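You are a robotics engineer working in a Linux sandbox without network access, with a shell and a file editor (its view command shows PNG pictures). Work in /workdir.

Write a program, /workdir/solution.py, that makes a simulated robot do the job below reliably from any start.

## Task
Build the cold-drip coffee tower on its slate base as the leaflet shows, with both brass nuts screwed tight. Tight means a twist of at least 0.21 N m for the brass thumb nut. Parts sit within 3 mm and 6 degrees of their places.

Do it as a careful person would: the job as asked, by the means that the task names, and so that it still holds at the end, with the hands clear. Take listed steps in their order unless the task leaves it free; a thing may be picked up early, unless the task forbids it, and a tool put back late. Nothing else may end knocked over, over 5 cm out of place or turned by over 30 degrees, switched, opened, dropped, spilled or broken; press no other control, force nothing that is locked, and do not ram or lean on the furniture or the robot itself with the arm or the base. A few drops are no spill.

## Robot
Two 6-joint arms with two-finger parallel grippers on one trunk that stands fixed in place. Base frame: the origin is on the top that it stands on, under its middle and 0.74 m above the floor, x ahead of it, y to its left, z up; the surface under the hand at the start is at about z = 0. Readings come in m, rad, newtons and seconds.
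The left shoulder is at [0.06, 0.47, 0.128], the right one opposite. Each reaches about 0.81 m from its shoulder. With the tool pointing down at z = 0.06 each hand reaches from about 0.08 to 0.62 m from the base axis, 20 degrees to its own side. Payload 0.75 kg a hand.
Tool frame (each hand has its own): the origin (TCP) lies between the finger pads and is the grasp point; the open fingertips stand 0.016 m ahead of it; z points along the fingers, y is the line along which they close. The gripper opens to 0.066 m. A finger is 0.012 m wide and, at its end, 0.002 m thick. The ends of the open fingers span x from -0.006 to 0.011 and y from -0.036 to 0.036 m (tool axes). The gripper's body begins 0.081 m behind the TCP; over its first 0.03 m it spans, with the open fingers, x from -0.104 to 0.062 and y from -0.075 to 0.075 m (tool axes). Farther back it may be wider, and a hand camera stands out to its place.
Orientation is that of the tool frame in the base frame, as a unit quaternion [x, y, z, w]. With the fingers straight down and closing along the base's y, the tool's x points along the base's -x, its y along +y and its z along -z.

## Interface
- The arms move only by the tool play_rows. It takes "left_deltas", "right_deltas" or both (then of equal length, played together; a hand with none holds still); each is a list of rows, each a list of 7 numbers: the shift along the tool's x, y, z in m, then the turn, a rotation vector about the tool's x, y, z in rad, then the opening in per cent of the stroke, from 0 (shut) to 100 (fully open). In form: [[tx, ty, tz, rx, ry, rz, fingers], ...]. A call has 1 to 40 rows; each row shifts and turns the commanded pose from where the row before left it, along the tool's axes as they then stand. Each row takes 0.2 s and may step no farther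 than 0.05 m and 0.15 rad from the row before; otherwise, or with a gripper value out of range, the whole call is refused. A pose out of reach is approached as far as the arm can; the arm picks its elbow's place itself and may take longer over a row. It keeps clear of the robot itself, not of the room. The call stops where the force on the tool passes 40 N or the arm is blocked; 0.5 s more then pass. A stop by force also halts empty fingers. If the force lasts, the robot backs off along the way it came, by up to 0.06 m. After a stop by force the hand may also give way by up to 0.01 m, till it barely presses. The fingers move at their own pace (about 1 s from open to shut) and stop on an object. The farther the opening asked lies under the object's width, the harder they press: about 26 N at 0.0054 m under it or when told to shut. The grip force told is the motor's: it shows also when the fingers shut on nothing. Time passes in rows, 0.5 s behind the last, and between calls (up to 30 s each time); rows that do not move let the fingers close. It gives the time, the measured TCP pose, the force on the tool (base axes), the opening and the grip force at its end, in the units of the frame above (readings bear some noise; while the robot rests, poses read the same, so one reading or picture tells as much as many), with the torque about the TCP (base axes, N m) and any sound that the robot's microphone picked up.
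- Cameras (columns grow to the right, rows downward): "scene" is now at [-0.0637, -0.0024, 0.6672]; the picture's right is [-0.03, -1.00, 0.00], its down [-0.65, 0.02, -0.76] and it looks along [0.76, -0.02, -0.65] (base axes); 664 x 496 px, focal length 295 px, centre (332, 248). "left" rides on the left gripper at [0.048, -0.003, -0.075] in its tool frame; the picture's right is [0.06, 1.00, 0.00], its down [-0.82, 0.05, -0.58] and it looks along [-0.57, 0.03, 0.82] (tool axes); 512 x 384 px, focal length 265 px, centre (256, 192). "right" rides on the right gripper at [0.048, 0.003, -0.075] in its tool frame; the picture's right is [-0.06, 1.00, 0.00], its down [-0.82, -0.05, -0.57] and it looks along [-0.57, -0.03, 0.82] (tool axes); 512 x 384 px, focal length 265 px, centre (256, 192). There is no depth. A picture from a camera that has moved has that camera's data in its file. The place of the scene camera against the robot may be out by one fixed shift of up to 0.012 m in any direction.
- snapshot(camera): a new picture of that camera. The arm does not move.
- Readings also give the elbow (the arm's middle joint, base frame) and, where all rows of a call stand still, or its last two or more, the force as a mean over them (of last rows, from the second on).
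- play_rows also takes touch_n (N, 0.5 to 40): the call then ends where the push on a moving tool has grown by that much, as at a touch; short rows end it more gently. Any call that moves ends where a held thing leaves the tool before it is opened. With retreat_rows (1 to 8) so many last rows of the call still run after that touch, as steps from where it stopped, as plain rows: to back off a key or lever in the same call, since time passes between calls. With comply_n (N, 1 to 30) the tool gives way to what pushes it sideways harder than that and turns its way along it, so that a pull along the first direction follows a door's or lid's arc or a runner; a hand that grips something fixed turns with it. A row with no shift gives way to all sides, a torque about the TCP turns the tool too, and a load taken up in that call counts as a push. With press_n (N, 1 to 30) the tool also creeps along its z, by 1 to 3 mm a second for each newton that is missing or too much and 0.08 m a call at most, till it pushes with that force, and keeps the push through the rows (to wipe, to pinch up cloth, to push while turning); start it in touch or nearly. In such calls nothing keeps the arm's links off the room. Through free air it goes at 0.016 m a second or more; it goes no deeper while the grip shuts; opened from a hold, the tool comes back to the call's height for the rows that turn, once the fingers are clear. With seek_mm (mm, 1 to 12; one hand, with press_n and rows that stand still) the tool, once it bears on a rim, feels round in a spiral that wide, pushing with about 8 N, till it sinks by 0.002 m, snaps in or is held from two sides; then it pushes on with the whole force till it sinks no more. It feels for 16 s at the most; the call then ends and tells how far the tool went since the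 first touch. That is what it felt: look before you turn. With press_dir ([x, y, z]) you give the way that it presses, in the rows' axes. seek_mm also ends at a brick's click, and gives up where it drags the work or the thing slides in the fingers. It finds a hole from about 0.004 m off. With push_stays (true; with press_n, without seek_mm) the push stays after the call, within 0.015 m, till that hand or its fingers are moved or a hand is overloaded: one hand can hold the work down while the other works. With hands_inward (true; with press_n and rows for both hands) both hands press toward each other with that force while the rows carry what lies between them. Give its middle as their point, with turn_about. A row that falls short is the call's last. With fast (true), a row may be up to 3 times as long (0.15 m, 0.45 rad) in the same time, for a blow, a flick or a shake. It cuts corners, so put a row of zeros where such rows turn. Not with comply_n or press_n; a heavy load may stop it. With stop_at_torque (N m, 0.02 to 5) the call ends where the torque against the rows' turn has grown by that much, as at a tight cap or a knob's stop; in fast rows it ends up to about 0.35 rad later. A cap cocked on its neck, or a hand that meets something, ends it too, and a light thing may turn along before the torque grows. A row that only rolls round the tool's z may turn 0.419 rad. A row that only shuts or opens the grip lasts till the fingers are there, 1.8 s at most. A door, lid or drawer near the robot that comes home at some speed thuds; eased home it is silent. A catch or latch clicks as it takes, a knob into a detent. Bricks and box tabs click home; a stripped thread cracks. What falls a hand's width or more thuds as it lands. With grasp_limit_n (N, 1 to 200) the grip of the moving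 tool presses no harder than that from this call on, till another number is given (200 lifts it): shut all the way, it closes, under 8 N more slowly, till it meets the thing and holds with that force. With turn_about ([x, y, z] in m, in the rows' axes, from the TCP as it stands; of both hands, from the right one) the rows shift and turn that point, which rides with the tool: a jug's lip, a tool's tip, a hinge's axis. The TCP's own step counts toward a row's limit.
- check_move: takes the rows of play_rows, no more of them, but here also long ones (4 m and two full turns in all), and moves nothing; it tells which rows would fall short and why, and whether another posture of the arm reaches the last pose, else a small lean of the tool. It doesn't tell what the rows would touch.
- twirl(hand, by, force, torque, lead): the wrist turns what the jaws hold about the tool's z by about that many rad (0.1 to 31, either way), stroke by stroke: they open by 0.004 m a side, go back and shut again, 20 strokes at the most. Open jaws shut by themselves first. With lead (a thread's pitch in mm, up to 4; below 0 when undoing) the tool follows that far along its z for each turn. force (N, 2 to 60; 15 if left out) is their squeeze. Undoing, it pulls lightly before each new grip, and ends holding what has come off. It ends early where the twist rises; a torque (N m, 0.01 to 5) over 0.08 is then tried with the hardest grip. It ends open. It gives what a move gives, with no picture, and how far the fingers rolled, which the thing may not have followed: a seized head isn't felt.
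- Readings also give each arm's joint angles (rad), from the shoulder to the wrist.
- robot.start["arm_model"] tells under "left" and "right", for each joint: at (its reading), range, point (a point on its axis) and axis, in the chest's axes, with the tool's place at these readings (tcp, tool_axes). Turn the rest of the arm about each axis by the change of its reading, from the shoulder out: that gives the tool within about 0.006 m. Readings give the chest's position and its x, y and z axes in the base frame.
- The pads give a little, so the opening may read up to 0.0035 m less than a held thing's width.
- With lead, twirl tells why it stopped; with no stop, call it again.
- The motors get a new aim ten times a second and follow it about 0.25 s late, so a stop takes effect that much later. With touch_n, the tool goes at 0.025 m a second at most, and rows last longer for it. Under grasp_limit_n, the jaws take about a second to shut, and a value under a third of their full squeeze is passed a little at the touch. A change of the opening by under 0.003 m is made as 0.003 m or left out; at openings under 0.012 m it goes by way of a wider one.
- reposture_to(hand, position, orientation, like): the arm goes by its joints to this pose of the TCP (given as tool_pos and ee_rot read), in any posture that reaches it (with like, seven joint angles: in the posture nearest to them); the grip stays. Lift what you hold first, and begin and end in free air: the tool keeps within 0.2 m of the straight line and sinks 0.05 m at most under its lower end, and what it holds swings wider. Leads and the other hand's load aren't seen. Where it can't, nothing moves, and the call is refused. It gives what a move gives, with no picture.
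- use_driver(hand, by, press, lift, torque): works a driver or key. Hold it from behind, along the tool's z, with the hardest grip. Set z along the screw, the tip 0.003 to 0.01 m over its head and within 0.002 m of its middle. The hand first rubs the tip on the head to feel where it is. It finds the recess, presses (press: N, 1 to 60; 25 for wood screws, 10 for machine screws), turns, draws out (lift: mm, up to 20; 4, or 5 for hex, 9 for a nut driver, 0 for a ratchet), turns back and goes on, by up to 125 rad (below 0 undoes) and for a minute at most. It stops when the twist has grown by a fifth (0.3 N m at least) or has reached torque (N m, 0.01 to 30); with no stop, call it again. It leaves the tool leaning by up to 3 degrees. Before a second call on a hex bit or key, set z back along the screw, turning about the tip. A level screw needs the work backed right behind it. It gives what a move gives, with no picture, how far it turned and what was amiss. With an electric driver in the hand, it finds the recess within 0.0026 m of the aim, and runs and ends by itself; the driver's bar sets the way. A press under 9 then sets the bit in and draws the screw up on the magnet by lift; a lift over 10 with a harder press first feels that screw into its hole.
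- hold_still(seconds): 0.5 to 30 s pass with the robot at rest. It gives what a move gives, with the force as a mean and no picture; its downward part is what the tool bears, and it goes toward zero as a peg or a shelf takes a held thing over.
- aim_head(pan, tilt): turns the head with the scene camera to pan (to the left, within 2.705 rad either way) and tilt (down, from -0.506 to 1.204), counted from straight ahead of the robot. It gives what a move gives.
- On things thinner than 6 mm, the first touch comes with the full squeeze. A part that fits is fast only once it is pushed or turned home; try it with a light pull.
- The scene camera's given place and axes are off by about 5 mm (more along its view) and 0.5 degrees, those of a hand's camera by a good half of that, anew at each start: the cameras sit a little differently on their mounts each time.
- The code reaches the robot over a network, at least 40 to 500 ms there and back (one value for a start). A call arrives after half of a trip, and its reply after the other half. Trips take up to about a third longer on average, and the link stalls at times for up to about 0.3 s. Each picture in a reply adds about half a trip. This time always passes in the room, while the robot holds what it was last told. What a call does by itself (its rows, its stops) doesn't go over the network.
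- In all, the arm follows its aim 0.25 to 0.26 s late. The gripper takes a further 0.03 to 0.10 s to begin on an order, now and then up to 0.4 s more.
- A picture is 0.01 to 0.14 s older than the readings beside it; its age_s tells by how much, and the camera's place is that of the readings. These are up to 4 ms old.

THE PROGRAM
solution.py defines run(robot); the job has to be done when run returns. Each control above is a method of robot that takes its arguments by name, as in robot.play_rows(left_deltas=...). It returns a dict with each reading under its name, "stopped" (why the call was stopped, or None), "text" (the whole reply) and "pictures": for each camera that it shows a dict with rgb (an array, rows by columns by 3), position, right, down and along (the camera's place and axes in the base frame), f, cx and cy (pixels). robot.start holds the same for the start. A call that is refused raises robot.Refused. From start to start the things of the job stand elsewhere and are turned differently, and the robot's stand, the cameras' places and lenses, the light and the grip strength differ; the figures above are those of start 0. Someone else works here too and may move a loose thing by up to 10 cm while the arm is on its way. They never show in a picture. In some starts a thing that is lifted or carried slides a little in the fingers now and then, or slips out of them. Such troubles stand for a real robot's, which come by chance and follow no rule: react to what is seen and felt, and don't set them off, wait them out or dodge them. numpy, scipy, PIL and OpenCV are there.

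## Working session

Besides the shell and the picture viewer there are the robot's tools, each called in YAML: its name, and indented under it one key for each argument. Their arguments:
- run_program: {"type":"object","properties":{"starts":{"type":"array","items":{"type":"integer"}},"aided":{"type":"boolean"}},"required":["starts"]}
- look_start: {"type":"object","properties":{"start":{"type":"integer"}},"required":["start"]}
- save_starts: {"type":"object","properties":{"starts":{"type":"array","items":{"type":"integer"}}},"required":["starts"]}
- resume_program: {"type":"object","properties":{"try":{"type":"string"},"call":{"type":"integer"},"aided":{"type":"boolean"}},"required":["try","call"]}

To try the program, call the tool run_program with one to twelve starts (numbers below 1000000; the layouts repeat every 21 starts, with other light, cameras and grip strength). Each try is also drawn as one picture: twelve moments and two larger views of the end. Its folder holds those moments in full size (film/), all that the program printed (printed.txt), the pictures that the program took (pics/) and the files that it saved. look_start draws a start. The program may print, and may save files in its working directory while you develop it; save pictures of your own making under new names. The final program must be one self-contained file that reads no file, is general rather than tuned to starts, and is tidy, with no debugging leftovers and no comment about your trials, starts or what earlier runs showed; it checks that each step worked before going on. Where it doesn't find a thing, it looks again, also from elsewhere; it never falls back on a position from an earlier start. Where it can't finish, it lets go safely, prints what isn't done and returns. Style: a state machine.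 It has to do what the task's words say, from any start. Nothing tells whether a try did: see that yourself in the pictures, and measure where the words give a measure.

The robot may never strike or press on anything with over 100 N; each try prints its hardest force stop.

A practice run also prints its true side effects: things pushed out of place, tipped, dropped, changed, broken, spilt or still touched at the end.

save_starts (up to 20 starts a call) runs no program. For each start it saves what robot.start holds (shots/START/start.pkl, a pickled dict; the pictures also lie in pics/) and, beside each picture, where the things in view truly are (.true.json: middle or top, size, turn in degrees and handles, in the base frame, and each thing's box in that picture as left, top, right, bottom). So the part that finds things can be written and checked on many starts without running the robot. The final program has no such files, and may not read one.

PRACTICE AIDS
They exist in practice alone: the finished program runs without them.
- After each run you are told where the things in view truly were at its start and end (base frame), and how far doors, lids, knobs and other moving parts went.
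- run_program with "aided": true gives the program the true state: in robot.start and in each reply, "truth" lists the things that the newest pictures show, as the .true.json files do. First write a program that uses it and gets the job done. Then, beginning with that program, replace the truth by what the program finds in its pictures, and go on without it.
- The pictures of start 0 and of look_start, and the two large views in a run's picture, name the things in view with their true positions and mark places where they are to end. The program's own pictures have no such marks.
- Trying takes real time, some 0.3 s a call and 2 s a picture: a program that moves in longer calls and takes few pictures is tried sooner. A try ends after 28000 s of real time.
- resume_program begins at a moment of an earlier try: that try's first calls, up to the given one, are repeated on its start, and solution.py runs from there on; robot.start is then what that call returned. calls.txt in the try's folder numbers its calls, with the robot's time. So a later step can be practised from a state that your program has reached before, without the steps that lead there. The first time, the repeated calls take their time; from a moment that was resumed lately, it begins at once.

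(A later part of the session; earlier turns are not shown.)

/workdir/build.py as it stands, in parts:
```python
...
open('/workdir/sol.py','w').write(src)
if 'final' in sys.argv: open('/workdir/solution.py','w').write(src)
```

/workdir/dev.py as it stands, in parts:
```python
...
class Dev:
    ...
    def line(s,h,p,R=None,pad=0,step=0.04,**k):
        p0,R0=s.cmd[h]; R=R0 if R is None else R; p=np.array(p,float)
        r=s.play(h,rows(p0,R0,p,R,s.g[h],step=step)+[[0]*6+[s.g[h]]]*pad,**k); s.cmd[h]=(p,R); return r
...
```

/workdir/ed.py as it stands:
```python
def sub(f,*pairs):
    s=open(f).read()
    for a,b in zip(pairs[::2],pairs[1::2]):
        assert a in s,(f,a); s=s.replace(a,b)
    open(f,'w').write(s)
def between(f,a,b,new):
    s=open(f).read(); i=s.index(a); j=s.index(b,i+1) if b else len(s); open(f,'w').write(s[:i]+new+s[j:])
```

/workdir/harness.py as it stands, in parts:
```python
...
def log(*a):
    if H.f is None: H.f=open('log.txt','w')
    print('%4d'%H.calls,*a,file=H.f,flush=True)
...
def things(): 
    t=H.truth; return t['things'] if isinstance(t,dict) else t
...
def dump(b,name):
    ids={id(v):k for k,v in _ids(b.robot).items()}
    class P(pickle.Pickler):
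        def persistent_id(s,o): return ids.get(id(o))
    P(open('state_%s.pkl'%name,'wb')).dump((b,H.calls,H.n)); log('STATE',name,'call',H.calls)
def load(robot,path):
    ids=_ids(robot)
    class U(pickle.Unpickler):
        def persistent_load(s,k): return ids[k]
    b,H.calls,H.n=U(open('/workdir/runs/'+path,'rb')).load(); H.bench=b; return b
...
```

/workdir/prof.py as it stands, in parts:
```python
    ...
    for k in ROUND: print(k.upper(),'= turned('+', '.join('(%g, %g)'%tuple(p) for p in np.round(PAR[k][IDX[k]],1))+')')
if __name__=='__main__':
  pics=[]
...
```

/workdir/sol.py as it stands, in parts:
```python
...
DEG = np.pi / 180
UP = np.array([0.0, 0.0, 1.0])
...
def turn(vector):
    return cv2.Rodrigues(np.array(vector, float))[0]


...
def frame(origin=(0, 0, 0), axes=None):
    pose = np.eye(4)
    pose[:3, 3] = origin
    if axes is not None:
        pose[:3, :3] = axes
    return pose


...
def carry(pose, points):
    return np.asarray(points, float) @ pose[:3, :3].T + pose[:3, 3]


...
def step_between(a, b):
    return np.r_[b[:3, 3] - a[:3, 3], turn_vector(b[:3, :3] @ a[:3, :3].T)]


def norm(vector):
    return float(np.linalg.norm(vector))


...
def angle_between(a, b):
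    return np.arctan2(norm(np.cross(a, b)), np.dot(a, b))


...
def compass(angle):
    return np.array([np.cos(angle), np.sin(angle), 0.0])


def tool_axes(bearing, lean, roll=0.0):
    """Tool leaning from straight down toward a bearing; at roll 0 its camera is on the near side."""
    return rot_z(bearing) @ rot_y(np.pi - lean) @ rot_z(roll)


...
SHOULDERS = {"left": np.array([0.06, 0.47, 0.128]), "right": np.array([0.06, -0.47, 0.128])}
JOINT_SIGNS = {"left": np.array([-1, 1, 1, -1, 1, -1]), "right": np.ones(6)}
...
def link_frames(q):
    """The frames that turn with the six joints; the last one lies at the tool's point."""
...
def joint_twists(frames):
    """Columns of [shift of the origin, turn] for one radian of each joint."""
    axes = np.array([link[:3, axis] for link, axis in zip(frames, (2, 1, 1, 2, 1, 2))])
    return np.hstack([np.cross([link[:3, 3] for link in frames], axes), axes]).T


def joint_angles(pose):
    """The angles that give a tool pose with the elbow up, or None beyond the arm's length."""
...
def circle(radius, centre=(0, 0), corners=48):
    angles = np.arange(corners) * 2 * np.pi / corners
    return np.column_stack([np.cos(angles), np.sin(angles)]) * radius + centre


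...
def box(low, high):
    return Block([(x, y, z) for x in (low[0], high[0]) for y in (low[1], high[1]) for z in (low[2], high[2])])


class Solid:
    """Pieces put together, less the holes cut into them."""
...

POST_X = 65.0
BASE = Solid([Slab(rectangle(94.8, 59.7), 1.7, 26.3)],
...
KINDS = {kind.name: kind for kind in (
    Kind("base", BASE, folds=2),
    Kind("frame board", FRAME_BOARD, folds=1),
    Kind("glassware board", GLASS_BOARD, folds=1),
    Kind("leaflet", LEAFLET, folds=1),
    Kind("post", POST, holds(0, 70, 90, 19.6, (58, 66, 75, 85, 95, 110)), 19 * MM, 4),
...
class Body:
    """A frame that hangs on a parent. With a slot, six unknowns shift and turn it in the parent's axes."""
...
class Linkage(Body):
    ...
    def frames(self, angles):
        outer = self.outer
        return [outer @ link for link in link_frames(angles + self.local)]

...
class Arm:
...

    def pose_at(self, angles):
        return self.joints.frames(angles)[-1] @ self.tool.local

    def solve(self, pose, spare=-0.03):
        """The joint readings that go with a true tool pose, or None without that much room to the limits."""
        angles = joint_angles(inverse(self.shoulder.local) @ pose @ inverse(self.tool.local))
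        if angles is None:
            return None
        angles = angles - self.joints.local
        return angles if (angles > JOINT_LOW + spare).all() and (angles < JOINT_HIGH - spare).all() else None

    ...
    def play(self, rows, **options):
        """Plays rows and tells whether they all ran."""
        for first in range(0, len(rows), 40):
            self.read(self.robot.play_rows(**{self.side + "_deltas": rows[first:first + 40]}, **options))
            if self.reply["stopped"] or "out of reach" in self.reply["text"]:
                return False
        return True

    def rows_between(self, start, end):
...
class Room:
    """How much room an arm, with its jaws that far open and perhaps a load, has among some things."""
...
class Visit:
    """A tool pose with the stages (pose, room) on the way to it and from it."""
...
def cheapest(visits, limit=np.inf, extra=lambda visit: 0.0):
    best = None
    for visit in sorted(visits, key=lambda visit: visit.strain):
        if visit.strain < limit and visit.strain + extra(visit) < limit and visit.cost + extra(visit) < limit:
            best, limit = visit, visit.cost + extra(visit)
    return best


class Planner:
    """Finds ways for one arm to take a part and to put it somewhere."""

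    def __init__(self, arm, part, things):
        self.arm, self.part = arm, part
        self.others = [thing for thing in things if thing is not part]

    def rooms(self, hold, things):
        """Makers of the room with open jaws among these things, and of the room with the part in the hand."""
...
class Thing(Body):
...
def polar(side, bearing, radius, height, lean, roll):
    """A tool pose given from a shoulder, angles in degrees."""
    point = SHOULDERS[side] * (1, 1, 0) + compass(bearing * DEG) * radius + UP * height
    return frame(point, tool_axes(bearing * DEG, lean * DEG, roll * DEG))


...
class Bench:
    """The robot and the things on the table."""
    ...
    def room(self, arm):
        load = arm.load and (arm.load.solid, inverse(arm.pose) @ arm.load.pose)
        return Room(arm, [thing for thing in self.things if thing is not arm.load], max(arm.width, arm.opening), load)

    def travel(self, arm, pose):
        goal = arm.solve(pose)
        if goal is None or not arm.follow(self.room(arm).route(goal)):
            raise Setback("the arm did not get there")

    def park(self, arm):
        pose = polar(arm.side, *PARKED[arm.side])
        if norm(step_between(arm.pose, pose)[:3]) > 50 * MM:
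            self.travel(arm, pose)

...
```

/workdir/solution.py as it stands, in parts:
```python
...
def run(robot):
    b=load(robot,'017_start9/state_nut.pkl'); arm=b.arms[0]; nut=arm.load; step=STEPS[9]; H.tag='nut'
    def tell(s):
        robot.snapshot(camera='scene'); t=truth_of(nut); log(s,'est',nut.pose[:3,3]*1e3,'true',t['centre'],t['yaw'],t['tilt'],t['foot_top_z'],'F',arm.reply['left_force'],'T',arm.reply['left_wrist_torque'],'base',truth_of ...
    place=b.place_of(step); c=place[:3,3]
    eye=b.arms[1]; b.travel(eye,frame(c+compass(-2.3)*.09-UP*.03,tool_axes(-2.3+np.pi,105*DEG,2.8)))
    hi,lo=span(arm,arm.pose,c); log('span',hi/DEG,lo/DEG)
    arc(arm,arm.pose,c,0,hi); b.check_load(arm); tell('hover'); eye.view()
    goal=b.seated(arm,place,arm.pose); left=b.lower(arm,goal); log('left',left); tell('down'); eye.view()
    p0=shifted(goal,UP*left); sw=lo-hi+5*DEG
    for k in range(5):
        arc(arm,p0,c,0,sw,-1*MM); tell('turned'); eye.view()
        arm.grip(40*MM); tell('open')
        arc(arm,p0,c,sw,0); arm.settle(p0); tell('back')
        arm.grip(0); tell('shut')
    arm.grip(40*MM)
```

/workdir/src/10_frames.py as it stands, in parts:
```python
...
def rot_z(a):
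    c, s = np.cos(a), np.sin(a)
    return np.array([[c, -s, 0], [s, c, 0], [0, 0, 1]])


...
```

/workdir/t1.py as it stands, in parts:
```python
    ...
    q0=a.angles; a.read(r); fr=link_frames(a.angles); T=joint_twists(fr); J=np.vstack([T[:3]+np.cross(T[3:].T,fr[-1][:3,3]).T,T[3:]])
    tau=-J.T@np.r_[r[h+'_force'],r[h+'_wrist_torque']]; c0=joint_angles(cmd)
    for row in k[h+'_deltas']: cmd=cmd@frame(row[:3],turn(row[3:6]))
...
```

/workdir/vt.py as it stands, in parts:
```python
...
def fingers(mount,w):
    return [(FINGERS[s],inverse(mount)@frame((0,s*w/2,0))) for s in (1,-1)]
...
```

```bash
cd /workdir && cat > e.py <<'EOF'
from ed import *
sub('src/25_things.py',"POST_X = 65.0","FOREARM_HULL = Solid([box((-42, -42, -40), (42, 42, 330))])\n\nPOST_X = 65.0")
sub('src/40_arm.py',"""    def pose_at(self, angles):
        return self.joints.frames(angles)[-1] @ self.tool.local
""","""    def limbs(self):
        return [self.tool, *self.fingers.values(), Body(None, self.joints.frames(self.angles)[2], FOREARM_HULL)]
""")
sub('src/45_planning.py',"class Planner:",'''def viewpoints(arm, point, distance, room):
    """Visits that have a point at that distance before the hand's camera, clear of the fingers."""
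    aim = frame(-arm.camera.local[:3, 3] - distance * np.array([-0.32, 0, 0.95]))
    for bearing, lean, roll in product(range(0, 360, 20), range(-15, 110, 15), (0, 90, 155, -155, -90)):
        pose = frame(point, tool_axes(bearing * DEG, lean * DEG, roll * DEG)) @ aim
        yield Visit(arm, None, pose, [(pose, lambda: room)])


class Planner:''')
sub('src/60_skills.py',"""        return Room(arm, [thing for thing in self.things if thing is not arm.load], max(arm.width, arm.opening), load)
""","""        around = [thing for thing in self.things if thing is not arm.load] + self.other(arm).limbs()
        return Room(arm, around, max(arm.width, arm.opening), load)

    def other(self, arm):
        return self.arms[arm is self.arms[0]]

    def go_look(self, arm, point, toward, distance=0.18):
        def askew(visit):
            return 4 * angle_between(point - carry(visit.pose, arm.camera.local[:3, 3]), toward) ** 2

        self.travel(arm, cheapest(viewpoints(arm, point, distance, self.room(arm)), extra=askew).pose)
""")
sub('solution.py',"b.travel(eye,frame(c+compass(-2.3)*.09-UP*.03,tool_axes(-2.3+np.pi,105*DEG,2.8)))","b.go_look(eye,c+UP*.01,compass(1.3)-UP*.15,.16)")
EOF
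python3 e.py; python3 build.py
cat > dry.py <<'EOF'
# kinematic dry run of solution.py: python3 dry.py RUNDIR CALL
import sys,os,pickle,importlib.util,time
os.makedirs('/tmp/dry',exist_ok=True); sys.path.insert(0,'/workdir')
from sol import *
st,rec=pickle.load(open('/workdir/runs/%s/rec.pkl'%sys.argv[1],'rb')); n=int(sys.argv[2])
class Dry:
    class Refused(Exception): pass
    def __init__(s):
        s.start=dict(st); s.r=dict(st)
        for _,_,r in rec[:n]: s.r.update({k:v for k,v in r.items() if k not in('pictures','truth')})
        s.q={h:np.delete(s.r[h+'_joint angles'],2)*JOINT_SIGNS[h] for h in SHOULDERS}; s.r['text']=''
    def play_rows(s,**k):
        for h in SHOULDERS:
            for row in k.get(h+'_deltas',[]):
                assert norm(row[:3])<=.05 and norm(row[3:6])<=.15 and 0<=row[6]<=100
                s.q[h]=joint_angles(link_frames(s.q[h])[-1]@frame(row[:3],turn(row[3:6]))); s.r[h+'_gripper_width']=max(row[6]*.00066,.027)
            s.r[h+'_joint angles']=np.insert(s.q[h]*JOINT_SIGNS[h],2,0); s.r[h+'_tool_pos']=link_frames(s.q[h])[-1][:3,3]+SHOULDERS[h]
        return {**s.r,'pictures':{},'stopped':None}
    def __getattr__(s,n): return lambda **k:{**s.r,'stopped':None}
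os.chdir('/tmp/dry'); sp=importlib.util.spec_from_file_location('s','/workdir/solution.py'); m=importlib.util.module_from_spec(sp); sp.loader.exec_module(m); t=time.time(); m.run(Dry()); print('dry done %.1f s'%(time.time()-t))
EOF
export OMP_NUM_THREADS=1; python3 dry.py 017_start9 453; grep -v nudge /tmp/dry/log.txt | cut -c1-100 | head -8
```

```text
dry done 1.0 s
 454   ! play_rows ['']
 454 span 20.0 -20.0
 455   ! play_rows ['']
 456 fit 82 sup 0.16 len 302 | 0.16 nut tilt 1.5 err [ -45.  -239.7  233.8] ttilt 0 grasp [ 1.7 -0.3
 456 fit 82 sup 0.09 len 888
 457 hover est [553.   -0.7 241.7] true [0.598, 0.239, 0.017] 21.0 0 [0.008, 0.027] F [-10.8, 10.4, 
 459   ! play_rows ['']
 460   ! play_rows ['']
```

resume_program:
  try: "017_start9"
  call: 453
  aided: true

```text
start 9: the program ran to its end; ended at 756 s after 99 calls; force stops 0; side effects: none; picture: runs/019_start9/film.png
truly, at the start (base frame, m): slate tower base middle [0.493, -0.021, 0.013], turned -162.0 degrees; cherry post middle [0.502, -0.411, 0.026], turned 86.0 degrees; cherry post middle [0.505, -0.361, 0.026], turned 86.0 degrees; wide tower shelf middle [0.516, -0.292, 0.021], turned 176.0 degrees; narrow tower shelf middle [0.521, -0.212, 0.021], turned 176.0 degrees; amber glass carafe middle [0.406, 0.165, 0.04], turned -115.0 degrees; china funnel middle [0.548, 0.191, 0.023], turned -175.0 degrees; glass brewing beaker middle [0.389, 0.286, 0.032], turned 97.0 degrees; steel coffee sieve middle [0.478, 0.297, 0.029], turned 97.0 degrees; drip spreader middle [0.628, 0.108, 0.013], turned 70.0 degrees; brass dripper middle [0.436, 0.43, 0.03], turned -88.0 degrees; blue water globe middle [0.377, 0.383, 0.043], turned 97.0 degrees; cherry globe stopper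 middle [0.512, 0.429, 0.021], turned -93.0 degrees; brass thumb nut middle [0.598, 0.239, 0.017], turned 21.0 degrees; brass thumb nut middle [0.443, 0.37, 0.017], turned 156.0 degrees; coffee tower leaflet middle [0.196, -0.018, 0.133], turned 95.0 degrees
truly, at the end (base frame, m): slate tower base middle [0.493, -0.021, 0.013], turned -162.0 degrees; cherry post middle [0.536, 0.035, 0.126], turned -174.0 degrees; cherry post middle [0.427, -0.037, 0.119], turned 18.0 degrees; wide tower shelf middle [0.479, 0.002, 0.138], turned -143.0 degrees; narrow tower shelf middle [0.464, 0.019, 0.211], turned -128.0 degrees; amber glass carafe middle [0.492, -0.021, 0.052], turned -41.0 degrees; glass brewing beaker middle [0.479, 0.001, 0.134], turned -161.0 degrees; steel coffee sieve middle [0.475, 0.004, 0.146], turned 175.0 degrees; drip spreader middle [0.47, 0.009, 0.17], turned 76.0 degrees; brass dripper middle [0.436, 0.43, 0.03], turned -88.0 degrees; blue water globe middle [0.377, 0.383, 0.043], turned 97.0 degrees; brass thumb nut middle [0.497, 0.078, 0.225], turned -180.0 degrees; brass thumb nut middle [0.443, 0.37, 0.017], turned 156.0 degrees; tower frame board middle [0.515, -0.307, 0.008], turned 86.0 degrees; coffee tower leaflet middle [0.196, -0.018, 0.133], turned 95.0 degrees; tower glassware board middle [0.473, 0.296, 0.021], turned 97.0 degrees
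```

```bash
cd /workdir && cut -c1-230 runs/019_start9/log.txt; ls runs/019_start9/pics | grep right.png | head -20
```

```text
 454 span 20.0 -20.0
 456 fit 82 sup 0.66 len 300 | 0.66 nut tilt 0.5 err [-2.2  1.1  5.1] ttilt 3 grasp [ 1.1 -0.3 -1.7 -0.2 -0.2  0.4]
 456 fit 82 sup 0.78 len 907
 457 hover est [557.5  -0.5 238.3] true [0.56, -0.002, 0.243] -30.0 3 [0.233, 0.253] F [1.2, -2.5, 2.2] T [0.06, 0.17, 0.01] base [0.493, -0.021, 0.013] -162.0
 459    nudge 0.0 [-2.1 -0.3 -3.1 -0.2 -0.3  0. ] did [-1.1 -2.2 -8.4] z 229.9 F [ 6.3 -7.2  6.7] lead [-1.3 -9.9 29.6 -1.2 -8.1 -7.1]
 460    nudge 0.0 [-1.3  1.2  2.8 -0.6 -0.9 -0. ] did [-1.6  2.4  5.6] z 235.4 F [-2.8  3.9 -4.5] lead [ -2.   -1.  -10.7   0.6   2.1  -2.4]
 461    nudge 0.0 [-0.2 -0.4 -1.1 -0.5 -0.8 -0.3] did [ -0.3  -2.2 -10.6] z 224.8 F [-3.4  4.3 -4.1] lead [ -0.6   5.3 -21.1   0.5  11.9  -3.6]
 462    nudge 0.0 [ 0.   1.1  6.3 -1.1 -1.1  0. ] did [-0.2  0.1  1.9] z 226.7 F [ 11.9 -14.2   1.9] lead [ -1.1 -12.4 -20.5   4.9  10.7  -3.5]
 463    nudge 0.0 [ 0.1  1.   5.  -1.  -1.  -0.2] did [0.1 0.7 1.9] z 228.7 F [ 5.7 -6.9 -1.9] lead [ -0.6 -13.7 -24.6   2.7  11.    4.9]
 464    nudge 0.0 [ 0.1  0.6  3.6 -0.8 -0.9 -0.6] did [-5.   0.6 23.4] z 252.1 F [-8.1  8.9 -6.8] lead [  5.4  -7.3  25.    6.5 -22.   -5.4]
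 465    nudge 0.0 [  3.5   0.2 -12.8  -0.1  -0.1  -0.5] did [ 5.6 -3.2 -8.6] z 243.5 F [ 6.7 -7.5  9.8] lead [ 5.5  8.4 17.7 -3.7  6.8 -1.7]
 466    nudge 4.0 [-0.3  1.7 -0.   0.   0.1  0.1] did [-0.5  1.9 -0.3] z 243.2 F [  8.2 -10.5   9.4] lead [ 5.5  2.8  6.8 -0.4  8.1  6.1]
 467    nudge 4.0 [-0.   0.8 -0.   0.2  0.2 -0.1] did [ 0.2  0.9 -0.1] z 243.1 F [ 5.5 -7.4  3.6] lead [ 6.1 -1.6  4.2 -3.4  4.3  6.6]
 468    nudge 4.0 [-0.1  0.4 -0.   0.3  0.4 -0.2] did [-0.4 -0.  -0. ] z 243.1 F [  9.4 -13.    7.2] lead [ 6.2 -2.5  4.7  3.   2.9 -5.4]
 468 left 0.026282008746732227
 469 down est [554.3  -1.8 243.1] true [0.557, -0.003, 0.252] -31.0 1 [0.243, 0.262] F [9.4, -13.0, 7.2] T [0.09, 0.21, 0.04] base [0.493, -0.021, 0.013] -162.0
 472 turned est [554.4  -0.4 243. ] true [0.556, -0.004, 0.252] -67.0 1 [0.243, 0.262] F [-8.7, 6.8, -4.0] T [0.06, -0.11, 0.07] base [0.493, -0.021, 0.013] -162.0
 474 grip 40.0 -> 40.0 force 0.2
 475 open est [553.9  -0.5 243.4] true [0.552, -0.004, 0.252] -67.0 1 [0.243, 0.262] F [-11.3, 8.9, -5.4] T [-0.17, -0.09, 0.03] base [0.493, -0.021, 0.013] -162.0
 477    nudge 0.0 [ 0.5  0.3 -1.3  0.3 -0.  -0. ] did [ 0.4  0.5 -4.3] z 262.0 F [ 1.  -1.2  2. ] lead [  2.3  -1.4  24.2   3.2 -15.5  -6.1]
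 478    nudge 0.0 [ 0.2 -0.   1.7 -0.4 -0.3 -0.1] did [ 0.3  0.1 16.3] z 278.3 F [-7.5  9.  -4.5] lead [  2.  -11.2  41.7   5.  -26.8 -14.5]
 479    nudge 0.0 [-0.  -0.1 -9.7  0.6  0.7 -0. ] did [ -1.3  -0.4 -27.8] z 250.5 F [ 0.2  0.1 -0.2] lead [ 4.   1.9  3.1 -2.3  2.2  2.5]
 480    nudge 0.0 [ 0.9  0.2  9.8 -1.2 -1.2  0.1] did [ 0.4  1.7 21.2] z 271.6 F [-4.1  5.1 -2.3] lead [ -2.7  -6.5  31.3   6.  -18.1 -10.6]
 481    nudge 0.0 [ 0.6 -0.9 -5.  -0.1  0.  -0.1] did [  2.   -3.9 -20.1] z 251.5 F [ 6.7 -6.2  3.1] lead [ 3.4 -8.9 15.2 -5.7 -7.7 -3.9]
 482    nudge 0.0 [-0.8  1.8  9.1 -0.8 -0.8 -0. ] did [-0.4  2.5  9.5] z 261.0 F [ 7.2 -7.6  2.8] lead [ -1.7 -11.3   7.2  -0.2  -6.   -1.4]
 483    nudge 0.0 [-0.5  0.   2.4 -0.5 -0.3 -0.5] did [ 0.1 -0.5 -1.7] z 259.3 F [  9.6 -11.4   2.8] lead [ -2.3 -19.7   2.6   0.3  -2.6  -5.5]
 484 back est [555.2  -1.1 237.9] true [0.553, -0.002, 0.252] -67.0 0 [0.243, 0.261] F [9.6, -11.4, 2.8] T [0.15, 0.1, 0.09] base [0.493, -0.021, 0.013] -162.0
 486 grip 0.0 -> 26.8 force 24.5
 487 shut est [556.2  -1.2 247.3] true [0.555, 0.0, 0.252] -66.0 1 [0.243, 0.262] F [4.4, -5.6, 6.8] T [0.08, 0.22, 0.07] base [0.493, -0.021, 0.013] -162.0
 489 turned est [555.5   0.4 246.7] true [0.555, 0.0, 0.252] -102.0 1 [0.243, 0.261] F [-10.6, 8.5, -0.3] T [-0.02, -0.24, 0.09] base [0.493, -0.021, 0.013] -162.0
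 491 grip 40.0 -> 40.0 force 0.1
 492 open est [555.1  -0.  242.4] true [0.552, 0.0, 0.252] -102.0 1 [0.243, 0.262] F [-12.2, 10.3, -5.5] T [-0.13, -0.14, 0.07] base [0.493, -0.021, 0.013] -162.0
 494    nudge 0.0 [ 1.1  1.9  3.3 -0.4 -0.5  0.1] did [1.9 2.  6.1] z 265.8 F [ 6.  -7.8  3.2] lead [  0.4 -15.7  18.5   4.9  -6.6  -3.5]
 495    nudge 0.0 [-0.2  0.5 -0.9 -0.1 -0.1 -0.3] did [-0.6  1.1 -1.1] z 264.8 F [ 1.3 -2.1 -0.6] lead [  0.5 -14.7  17.3  -2.7  -2.3   1.1]
 496 back est [554.1  -0.3 243.3] true [0.552, 0.0, 0.252] -102.0 1 [0.243, 0.262] F [1.3, -2.1, -0.6] T [-0.14, -0.11, -0.04] base [0.493, -0.021, 0.013] -162.0
 498 grip 0.0 -> 26.8 force 24.9
 499 shut est [555.1  -1.6 241.1] true [0.553, -0.001, 0.252] -102.0 1 [0.243, 0.262] F [2.2, -3.1, -0.1] T [-0.06, 0.02, 0.0] base [0.493, -0.021, 0.013] -162.0
 501 turned est [555.   -0.1 240.5] true [0.554, 0.001, 0.252] -137.0 2 [0.242, 0.262] F [-12.6, 8.6, -0.3] T [-0.1, -0.2, 0.08] base [0.493, -0.021, 0.013] -162.0
 503 grip 40.0 -> 39.6 force 0.0
 504 open est [556.    0.8 240.3] true [0.552, 0.002, 0.252] -137.0 2 [0.242, 0.262] F [-8.2, 6.0, -4.6] T [-0.13, -0.02, 0.04] base [0.493, -0.021, 0.013] -162.0
 506    nudge 0.0 [ 0.4 -0.3 -1.4  0.1  0.3 -0.3] did [ 0.1 -1.8 -4.5] z 261.9 F [-8.1 10.4 -4.7] lead [  2.8  -0.1  19.6   2.5 -11.4 -10.7]
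 507    nudge 0.0 [ 0.4  1.   1.8 -0.3  0.   0.1] did [-0.8  2.1 14.9] z 276.8 F [-7.9  9.3 -3.8] lead [  3.5  -4.8  29.1   3.  -13.6 -13.4]
 508    nudge 0.0 [ 0.9 -0.5 -8.6  0.4  0.6 -0.2] did [  2.1  -2.3 -18.8] z 258.0 F [-0.3 -0.4  0.3] lead [  2.6 -11.1  32.8   3.5 -15.5 -13.5]
 509    nudge 0.0 [-0.6  1.1  4.5 -0.6 -0.4  0.3] did [-1.1  3.1 14.1] z 272.1 F [-5.7  6.7 -3.7] lead [ -3.2  -7.5  20.8   7.3 -13.2 -15.4]
 510    nudge 0.0 [ 0.2 -1.1 -5.3  0.1  0.  -0.1] did [  0.7  -3.3 -13.8] z 258.3 F [-0.7  0.2  1. ] lead [ 2.4  4.  -1.1 -1.8  1.6 -5.2]
 511    nudge 0.0 [-0.3  1.2  4.3 -0.1 -0.6 -0. ] did [-0.8  3.1 16.5] z 274.8 F [-7.7  9.3 -4.2] lead [ -2.2  -6.8  32.2   2.6 -16.5 -10. ]
 512    nudge 0.0 [ 0.3 -1.  -7.2  0.4  0.1 -0.3] did [  1.   -2.3 -16.1] z 258.7 F [-8.   8.3 -3.4] lead [  2.2  -7.2  32.4  -1.9 -19.1  -4.9]
 513 back est [554.7  -1.6 237.3] true [0.552, 0.002, 0.252] -137.0 2 [0.242, 0.262] F [-8.0, 8.3, -3.4] T [-0.11, -0.2, -0.03] base [0.493, -0.021, 0.013] -162.0
 515 grip 0.0 -> 27.2 force 25.2
 516 shut est [555.6  -2.5 239.6] true [0.553, -0.001, 0.252] -137.0 2 [0.242, 0.262] F [6.7, -7.6, 4.2] T [0.09, 0.22, 0.03] base [0.493, -0.021, 0.013] -162.0
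 518 turned est [555.1  -1.4 238.7] true [0.554, 0.0, 0.252] -171.0 3 [0.242, 0.262] F [-12.1, 9.7, -7.3] T [-0.01, -0.19, 0.1] base [0.493, -0.021, 0.013] -162.0
 520 grip 40.0 -> 40.0 force 0.1
 521 open est [555.1  -1.7 242.2] true [0.55, 0.0, 0.252] -171.0 4 [0.241, 0.262] F [-10.4, 8.2, -5.0] T [-0.06, -0.12, 0.06] base [0.493, -0.021, 0.013] -162.0
 523    nudge 0.0 [ 0.1  0.1 -2.8  0.2  0.1  0.1] did [ 0.5 -0.3 -6.1] z 262.3 F [-7.3  9.3 -4.1] lead [  2.3 -12.8  44.4   0.2 -24.4  -2.4]
 524    nudge 0.0 [-0.2  0.4  1.5 -0.1 -0.5 -0.3] did [-0.2  2.  12.4] z 274.7 F [-4.5  6.5 -3.4] lead [ -2.7 -10.1  21.7   1.8  -7.7  -0.2]
 525    nudge 0.0 [-0.1 -1.  -7.1  0.4  0.1 -0.4] did [  1.4  -4.4 -21.6] z 253.1 F [ 4.6 -5.2  1.2] lead [  2.5 -36.4  63.7   4.9 -29.7 -12.6]
 526    nudge 0.0 [-1.   2.1  8.  -0.8 -1.   0. ] did [-2.2  4.6 20.2] z 273.3 F [ 8.2 -9.1  1.4] lead [ -1.4 -15.5  -6.    0.2   2.1   6.6]
 527    nudge 0.0 [ 0.5 -1.1 -6.1  0.3 -0.2 -0.8] did [ 0.  -1.4 -1.6] z 271.6 F [-0.7  2.1  1.1] lead [  2.9 -19.6  67.    0.5 -32.8  -0.8]
 528    nudge 0.0 [ 0.5 -0.1 -5.   0.2 -0.4 -0.6] did [  1.9  -3.8 -21.5] z 250.2 F [-1.1  0.3  2.5] lead [  4.2 -14.1  57.9  -0.1 -26.3  -0. ]
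 529    nudge 0.0 [-0.9  2.6 10.  -1.  -1.2 -0.2] did [-0.4  2.5  6.9] z 257.0 F [ 6.9 -8.8  1.4] lead [ -2.1   9.3 -55.6  -1.7  28.4  12.2]
 530 back est [555.   -1.6 235.6] true [0.55, 0.001, 0.252] -171.0 4 [0.241, 0.262] F [6.9, -8.8, 1.4] T [0.09, 0.17, 0.03] base [0.493, -0.021, 0.013] -162.0
 532 grip 0.0 -> 26.4 force 24.9
 533 shut est [554.7  -1.2 239.7] true [0.55, 0.002, 0.252] -171.0 4 [0.241, 0.262] F [-1.4, 1.2, 1.7] T [0.03, 0.06, 0.04] base [0.493, -0.021, 0.013] -162.0
 535 turned est [555.4  -0.3 239.1] true [0.552, 0.003, 0.252] 155.0 4 [0.241, 0.262] F [-7.0, 6.1, -4.6] T [-0.05, -0.22, 0.08] base [0.493, -0.021, 0.013] -162.0
 537 grip 40.0 -> 40.0 force 0.1
 538 open est [553.9  -0.8 241.8] true [0.499, 0.078, 0.226] 180.0 30 [0.208, 0.244] F [-12.1, 9.6, -5.0] T [-0.09, -0.19, 0.06] base [0.493, -0.021, 0.013] -162.0
 540    nudge 0.0 [-0.2 -0.1 -2.7  0.3 -0.1 -0.3] did [-0.2 -0.8 -9.8] z 258.6 F [-6.6  8.8 -4.6] lead [ -1.7  11.4 -15.   -3.2   9.5   5.6]
 541    nudge 0.0 [-0.1  0.5  4.1 -0.3 -0.6 -0.2] did [0.4 1.9 5.6] z 264.3 F [ 0.6 -1.8 -1. ] lead [-3.4 -8.9 -4.8  2.7  0.9  3.8]
 542    nudge 0.0 [-0.4 -0.8  0.2 -0.2 -0.3 -0.3] did [-0.7 -1.7  2.2] z 266.4 F [-3.1  2.8 -2.7] lead [-3.  -6.6 -5.1  0.9  2.8  1.6]
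 543    nudge 0.0 [ 0.1  0.4 -1.3 -0.  -0.1 -0. ] did [  0.8  -1.3 -19.1] z 247.4 F [ 11.5 -13.5   3.7] lead [  2.1   4.3 -41.   -1.1  22.6   8.8]
 544    nudge 0.0 [-0.5  1.3 12.  -0.9 -0.9  0. ] did [-0.9  3.6 16.4] z 263.8 F [ 5.5 -6.2 -1.3] lead [ -4.   -0.6 -32.3   7.2  11.2   0.1]
 545    nudge 0.0 [ 0.2 -1.2  0.5 -0.2 -0.3 -0.5] did [-1.2 -2.9 14.4] z 278.2 F [-4.   6.7 -3.5] lead [-2.4  4.7 -7.4  3.6  0.1 -1.9]
 546    nudge 0.0 [ 1.   0.8 -9.6  0.9  0.6  0. ] did [ -0.   -0.3 -16. ] z 262.1 F [ 5.2 -6.7  2.6] lead [  4.4   6.1 -15.3  -5.3   6.4   8.8]
 547 back est [552.8  -2.4 240.7] true [0.497, 0.078, 0.225] -180.0 31 [0.207, 0.243] F [5.2, -6.7, 2.6] T [0.09, 0.1, 0.07] base [0.493, -0.021, 0.013] -162.0
 549 grip 0.0 -> 0.0 force 19.5
 550 shut est [553.   -2.9 232.6] true [0.497, 0.078, 0.225] -180.0 31 [0.207, 0.243] F [-3.3, 4.2, -3.6] T [-0.09, -0.16, -0.02] base [0.493, -0.021, 0.013] -162.0
 552 grip 40.0 -> 40.0 force 0.1
504_right.png
516_right.png
519_right.png
536_right.png
548_right.png
565_right.png
582_right.png
```

```bash
cd /workdir && cat > ctl.py <<'EOF'
from sol import *
import pickle,sys
np.set_printoptions(precision=1,suppress=True,linewidth=200)
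def series(run,h,extra=None):
    st,rec=pickle.load(open(f'runs/{run}/rec.pkl','rb'))
    if extra: rec=rec+pickle.load(open(f'runs/{extra}/rec.pkl','rb'))[1]
    def rd(r):
        q=np.delete(r[h+'_joint angles'],2)*JOINT_SIGNS[h]; fr=link_frames(q); tw=joint_twists(fr); p=fr[-1][:3,3]
        J=np.vstack([tw[:3]+np.cross(tw[3:].T,p).T,tw[3:]]); w=np.r_[r[h+'_force'],r[h+'_wrist_torque']]
        return q,-J.T@w,J
    q,t,J=rd(st); C=link_frames(q)[-1]; out=[]
    for i,(n,k,r) in enumerate(rec):
        if n=='play_rows' and h+'_deltas' in k:
            Cs=[]
            for row in k[h+'_deltas']: C=C@frame(row[:3],turn(row[3:6])); Cs.append(C)
            q,t,J=rd(r); out.append(dict(i=i+1,C=C,Cs=Cs,q=q,t=t,J=J,n=len(Cs),time=r['time_s']))
    return out
if __name__=='__main__':
    import matplotlib; matplotlib.use('Agg'); import matplotlib.pyplot as plt
    fig,ax=plt.subplots(3,6,figsize=(19,9))
    for row,(run,h,ex) in enumerate([('017_start9','left','019_start9'),('017_start9','right',None),('017_start16','right',None)]):
        S=series(run,h,ex); e=np.array([np.linalg.solve(s['J'],step_between(link_frames(s['q'])[-1],s['C'])) for s in S])*1e3; t=np.array([s['t'] for s in S])
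        for j in range(6): ax[row,j].scatter(t[:,j],e[:,j],c=[s['i'] for s in S],s=8); ax[row,j].set_ylim(-35,35); ax[row,j].grid()
    plt.tight_layout(); plt.savefig('v/a.png',dpi=90)
EOF
python3 ctl.py
```

```text
Traceback (most recent call last):
  File "/workdir/ctl.py", line 19, in <module>
    import matplotlib; matplotlib.use('Agg'); import matplotlib.pyplot as plt
    ^^^^^^^^^^^^^^^^^
ModuleNotFoundError: No module named 'matplotlib'
```

View /workdir/v/a.png

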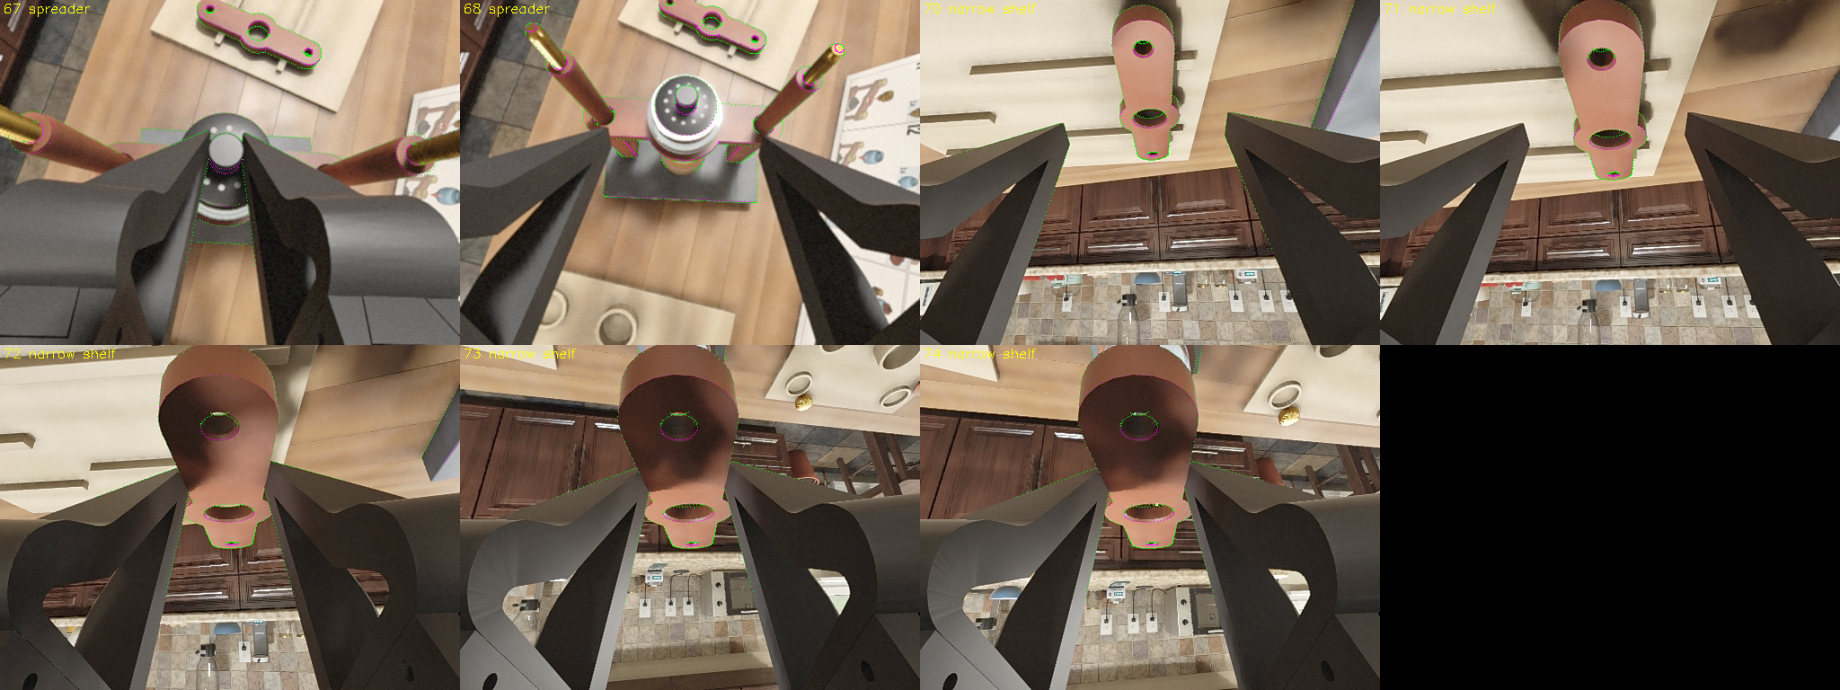

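```bash
cd /workdir && cat > plot.py <<'EOF'
import numpy as np,cv2
COL=[(200,0,0),(0,0,220),(0,150,0),(0,140,220),(160,0,160),(90,90,90)]
def panel(series,title='',size=(310,280),xl=None,yl=None,line=False):
    w,h=size; m=np.full((h,w,3),255,np.uint8); X=np.concatenate([s[0] for s in series]); Y=np.concatenate([s[1] for s in series])
    xl=xl or (X.min(),X.max()+1e-9); yl=yl or (Y.min(),Y.max()+1e-9)
    f=lambda x,y:(int(35+(x-xl[0])/(xl[1]-xl[0])*(w-45)),int(h-18-(y-yl[0])/(yl[1]-yl[0])*(h-34)))
    def ticks(a,b):
        s=10**np.floor(np.log10((b-a)/3)); s*=[k for k in (1,2,5,10) if (b-a)/(s*k)<9][0]; return np.arange(np.ceil(a/s),b/s)*s
    for t in ticks(*xl): cv2.line(m,f(t,yl[0]),f(t,yl[1]),(220,)*3); cv2.putText(m,'%g'%t,(f(t,0)[0]-8,h-4),0,.35,(0,0,0))
    for t in ticks(*yl): cv2.line(m,f(xl[0],t),f(xl[1],t),(220,)*3); cv2.putText(m,'%g'%t,(0,f(0,t)[1]+3),0,.35,(0,0,0))
    for (x,y),c in zip(series,COL*5):
        p=[f(a,b) for a,b in zip(x,y)]
        if line: cv2.polylines(m,[np.array(p)],False,c,1)
        for q in p: cv2.circle(m,q,1,c,-1)
    cv2.putText(m,title,(40,11),0,.42,(0,0,0)); return m
def grid(ps,cols,out='/workdir/v/a.png'):
    ps=ps+[ps[0]*0+255]*(-len(ps)%cols); cv2.imwrite(out,np.vstack([np.hstack(ps[i:i+cols]) for i in range(0,len(ps),cols)]))
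EOF
python3 - <<'EOF'
from ed import *
between('ctl.py',"    import matplotlib",'','''    from plot import *
    P=[]
    for row,(run,h,ex) in enumerate([('017_start9','left','019_start9'),('017_start9','right',None),('017_start16','right',None)]):
        S=series(run,h,ex); e=np.array([np.linalg.solve(s['J'],step_between(link_frames(s['q'])[-1],s['C'])) for s in S])*1e3; t=np.array([s['t'] for s in S])
        P+=[panel([(t[k,j],e[k,j]) for k in np.array_split(np.arange(len(t)),6)],'%s %s q%d'%(run,h,j+1),yl=(-35,35)) for j in range(6)]
    grid(P,6)
''')
EOF
python3 ctl.py
```

```text
(no output)
```

View /workdir/v/a.png

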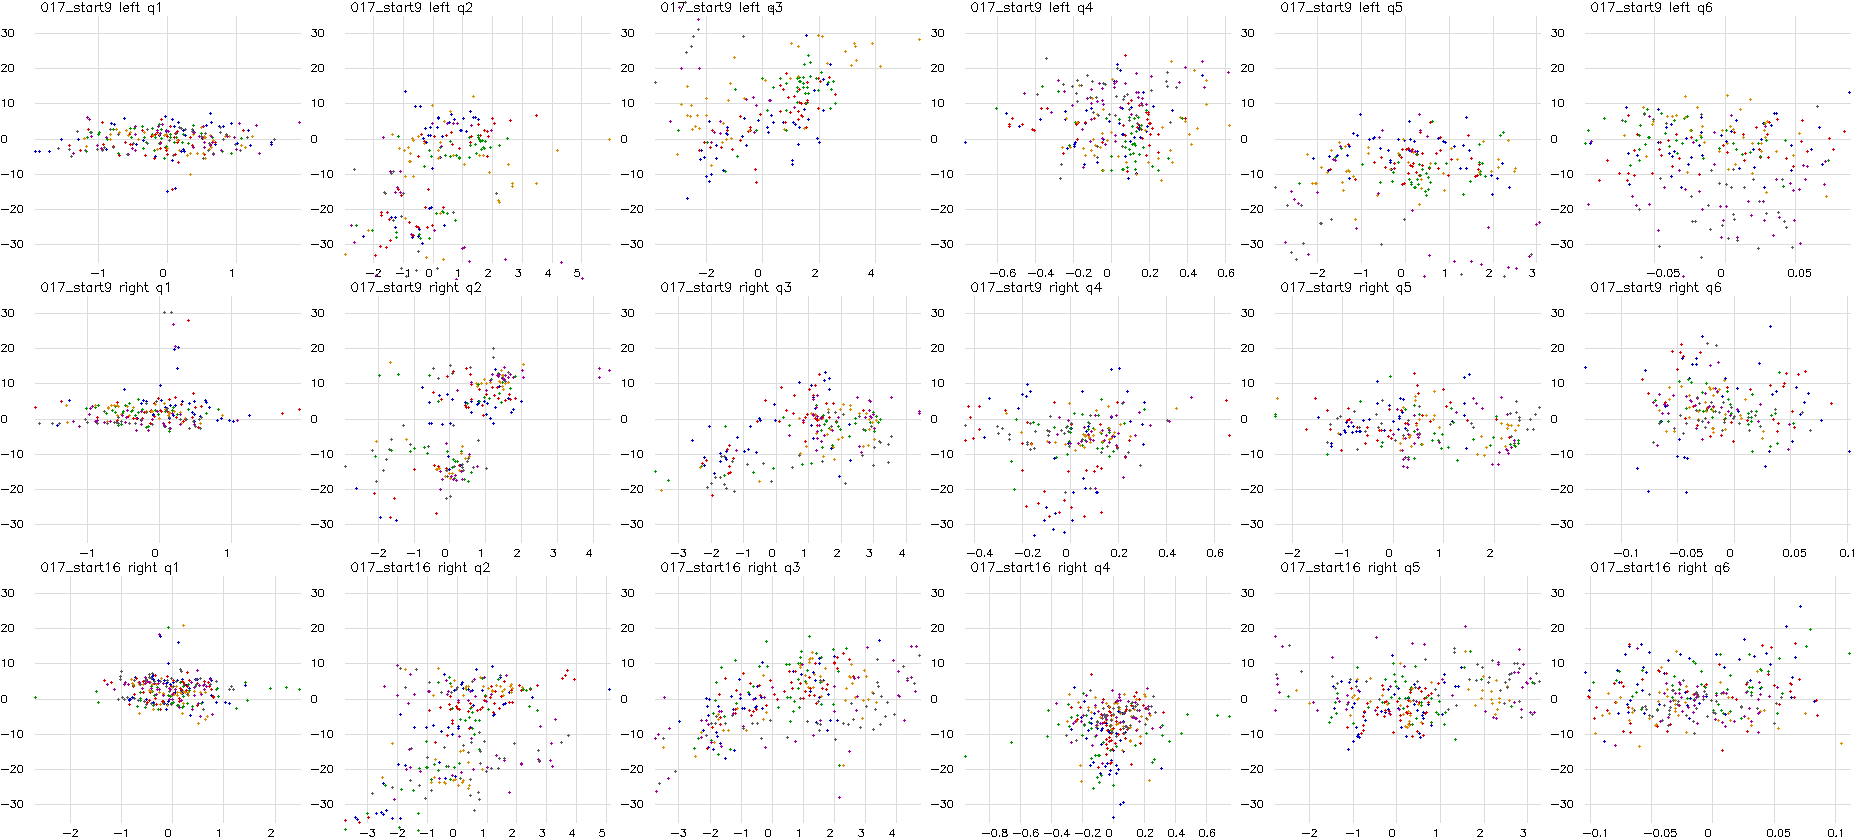

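```bash
cd /workdir && python3 - <<'EOF'
from ed import *
sub('ctl.py',"w=np.r_[r[h+'_force'],r[h+'_wrist_torque']]","w=np.r_[r[h+'_force'],np.cross(fr[3][:3,3]-p,r[h+'_force'])]")
between('ctl.py',"    from plot",'','''    from plot import *
    from scipy.optimize import least_squares
    P=[]
    for row,(run,h,ex) in enumerate([('017_start9','left',None),('017_start9','right',None),('017_start16','right',None)]):
        S=series(run,h,ex); t=np.array([s['t'] for s in S])
        def res(x):
            X=frame(x[:3],turn(x[3:6]))
            return np.array([step_between(link_frames(s['q']+np.r_[x[6:9]*s['t'][:3],0,0,0])[-1],X@s['C']) for s in S])*1e3
        x=least_squares(lambda x:(res(x)/[1,1,1,4,4,4]).ravel(),np.zeros(9),loss='soft_l1').x; r=res(x); print(x*1e3,r.std(0))
        X=frame(x[:3],turn(x[3:6]))
        e=np.array([np.linalg.solve(s['J'],step_between(link_frames(s['q'])[-1],X@s['C'])) for s in S])*1e3
        P+=[panel([(t[k,j],e[k,j]) for k in np.array_split(np.arange(len(t)),6)],'%s %s q%d'%(run,h,j+1),yl=(-35,35)) for j in range(3)]
        I=np.arange(len(S)); m=panel([(I,r[:,j]) for j in range(3)],size=(930,280),yl=(-8,8),line=True); P+=np.hsplit(m,3)
    grid(P,6)
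''')
EOF
python3 ctl.py
```

```text
[ 1.2  0.4  0.4  0.7  5.8 -3.   2.1  7.2  4.3] [1.4 1.4 2.5 7.8 5.8 3.9]
[-2.  -0.9  0.6 -0.2  6.  -1.4  1.3  7.9  4.1] [1.6 1.3 2.2 7.8 5.6 3.7]
[-1.3  1.6 -0.8  0.1  9.7 -3.9  0.8  7.5  4. ] [1.4 1.5 2.8 7.1 4.8 3.9]
```

View /workdir/v/a.png

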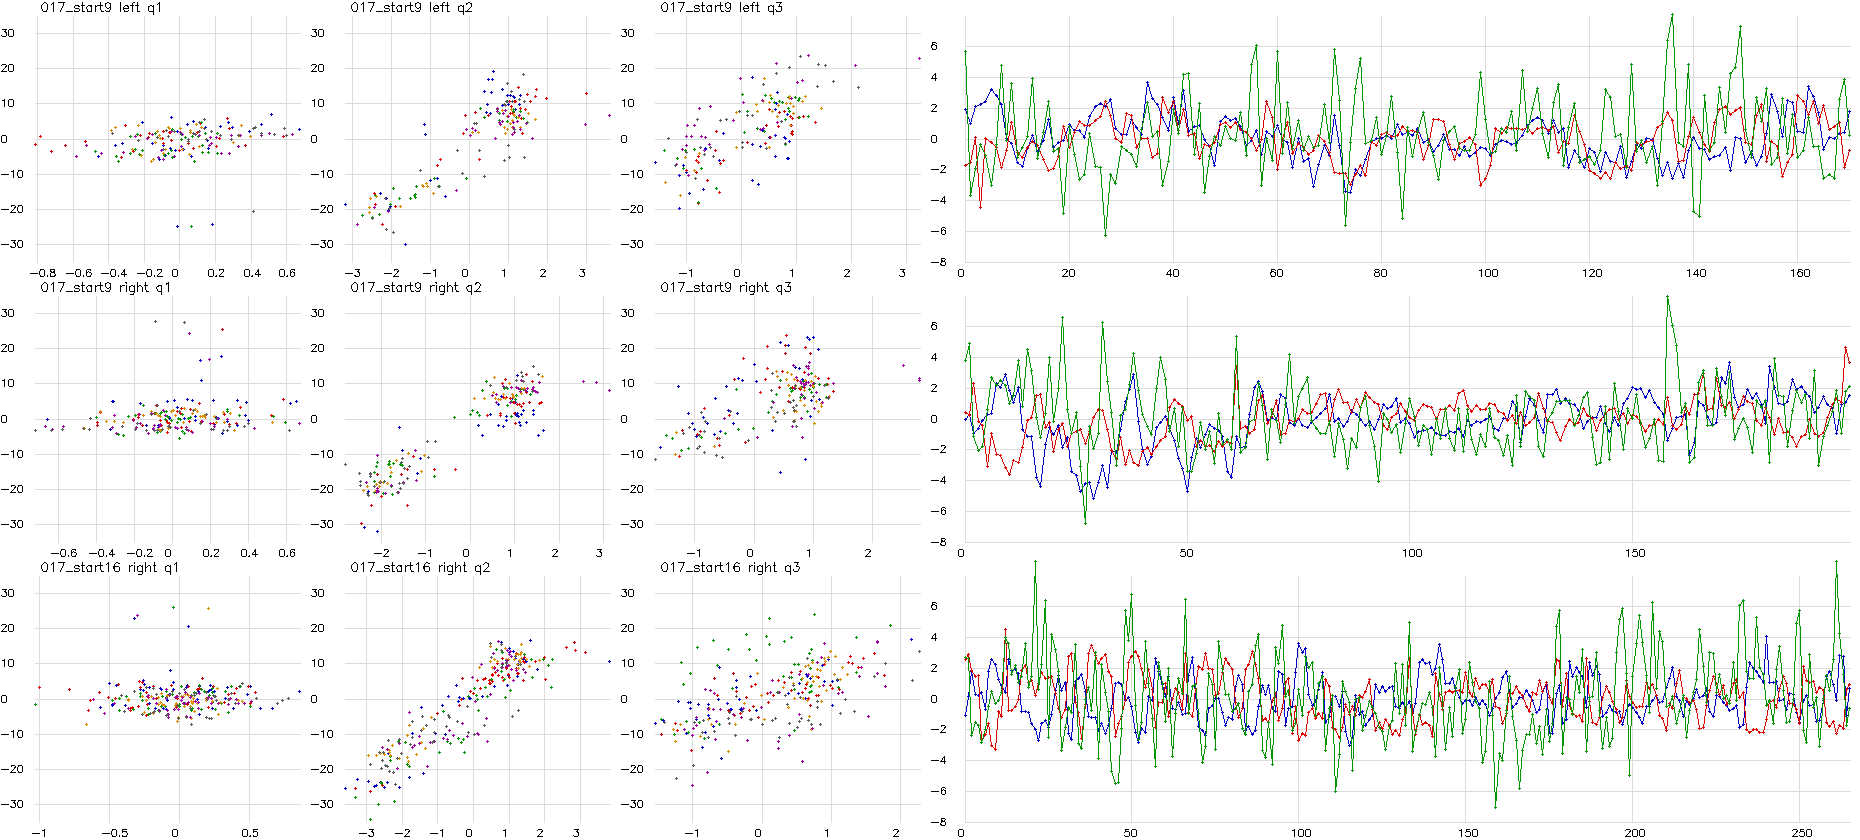

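```bash
cd /workdir && cp solution.py nut1.py && cat > solution.py <<'EOF'
import sys; sys.path.insert(0,'/workdir')
from harness import *
@guarded
def run(robot):
    b=Bench(robot); arm=b.arms[0]; out=[]
    b.things.append(Thing(KINDS['leaflet'],frame((.2,0,0),rot_z(-np.pi/2))))
    b.park(b.arms[1]); b.park(arm); b.travel(arm,polar('left',-10,.62,.26,50,0)); q=arm.angles+arm.lead; log(q)
    for amp in (0,15,30,60):
        for j,st in ((4,2),(2,1.5),(0,1)):
            for k in range(20):
                q2=q+np.eye(6)[j]*st*1e-3*(1 if amp in(0,30) else -1); d=np.eye(6)[5]*amp*1e-3
                P=[q,q2+d,q2,q2-d,q2,q2]
                arm.play([r for p in zip(P,P[1:]) for r in arm.rows_between(*p)]); q=q2
                out.append((amp,j,q,arm.angles,arm.reply['left_tool_pos'],arm.reply['left_force']))
    pickle.dump(out,open('out.pkl','wb'))
EOF
```

```text
(no output)
```

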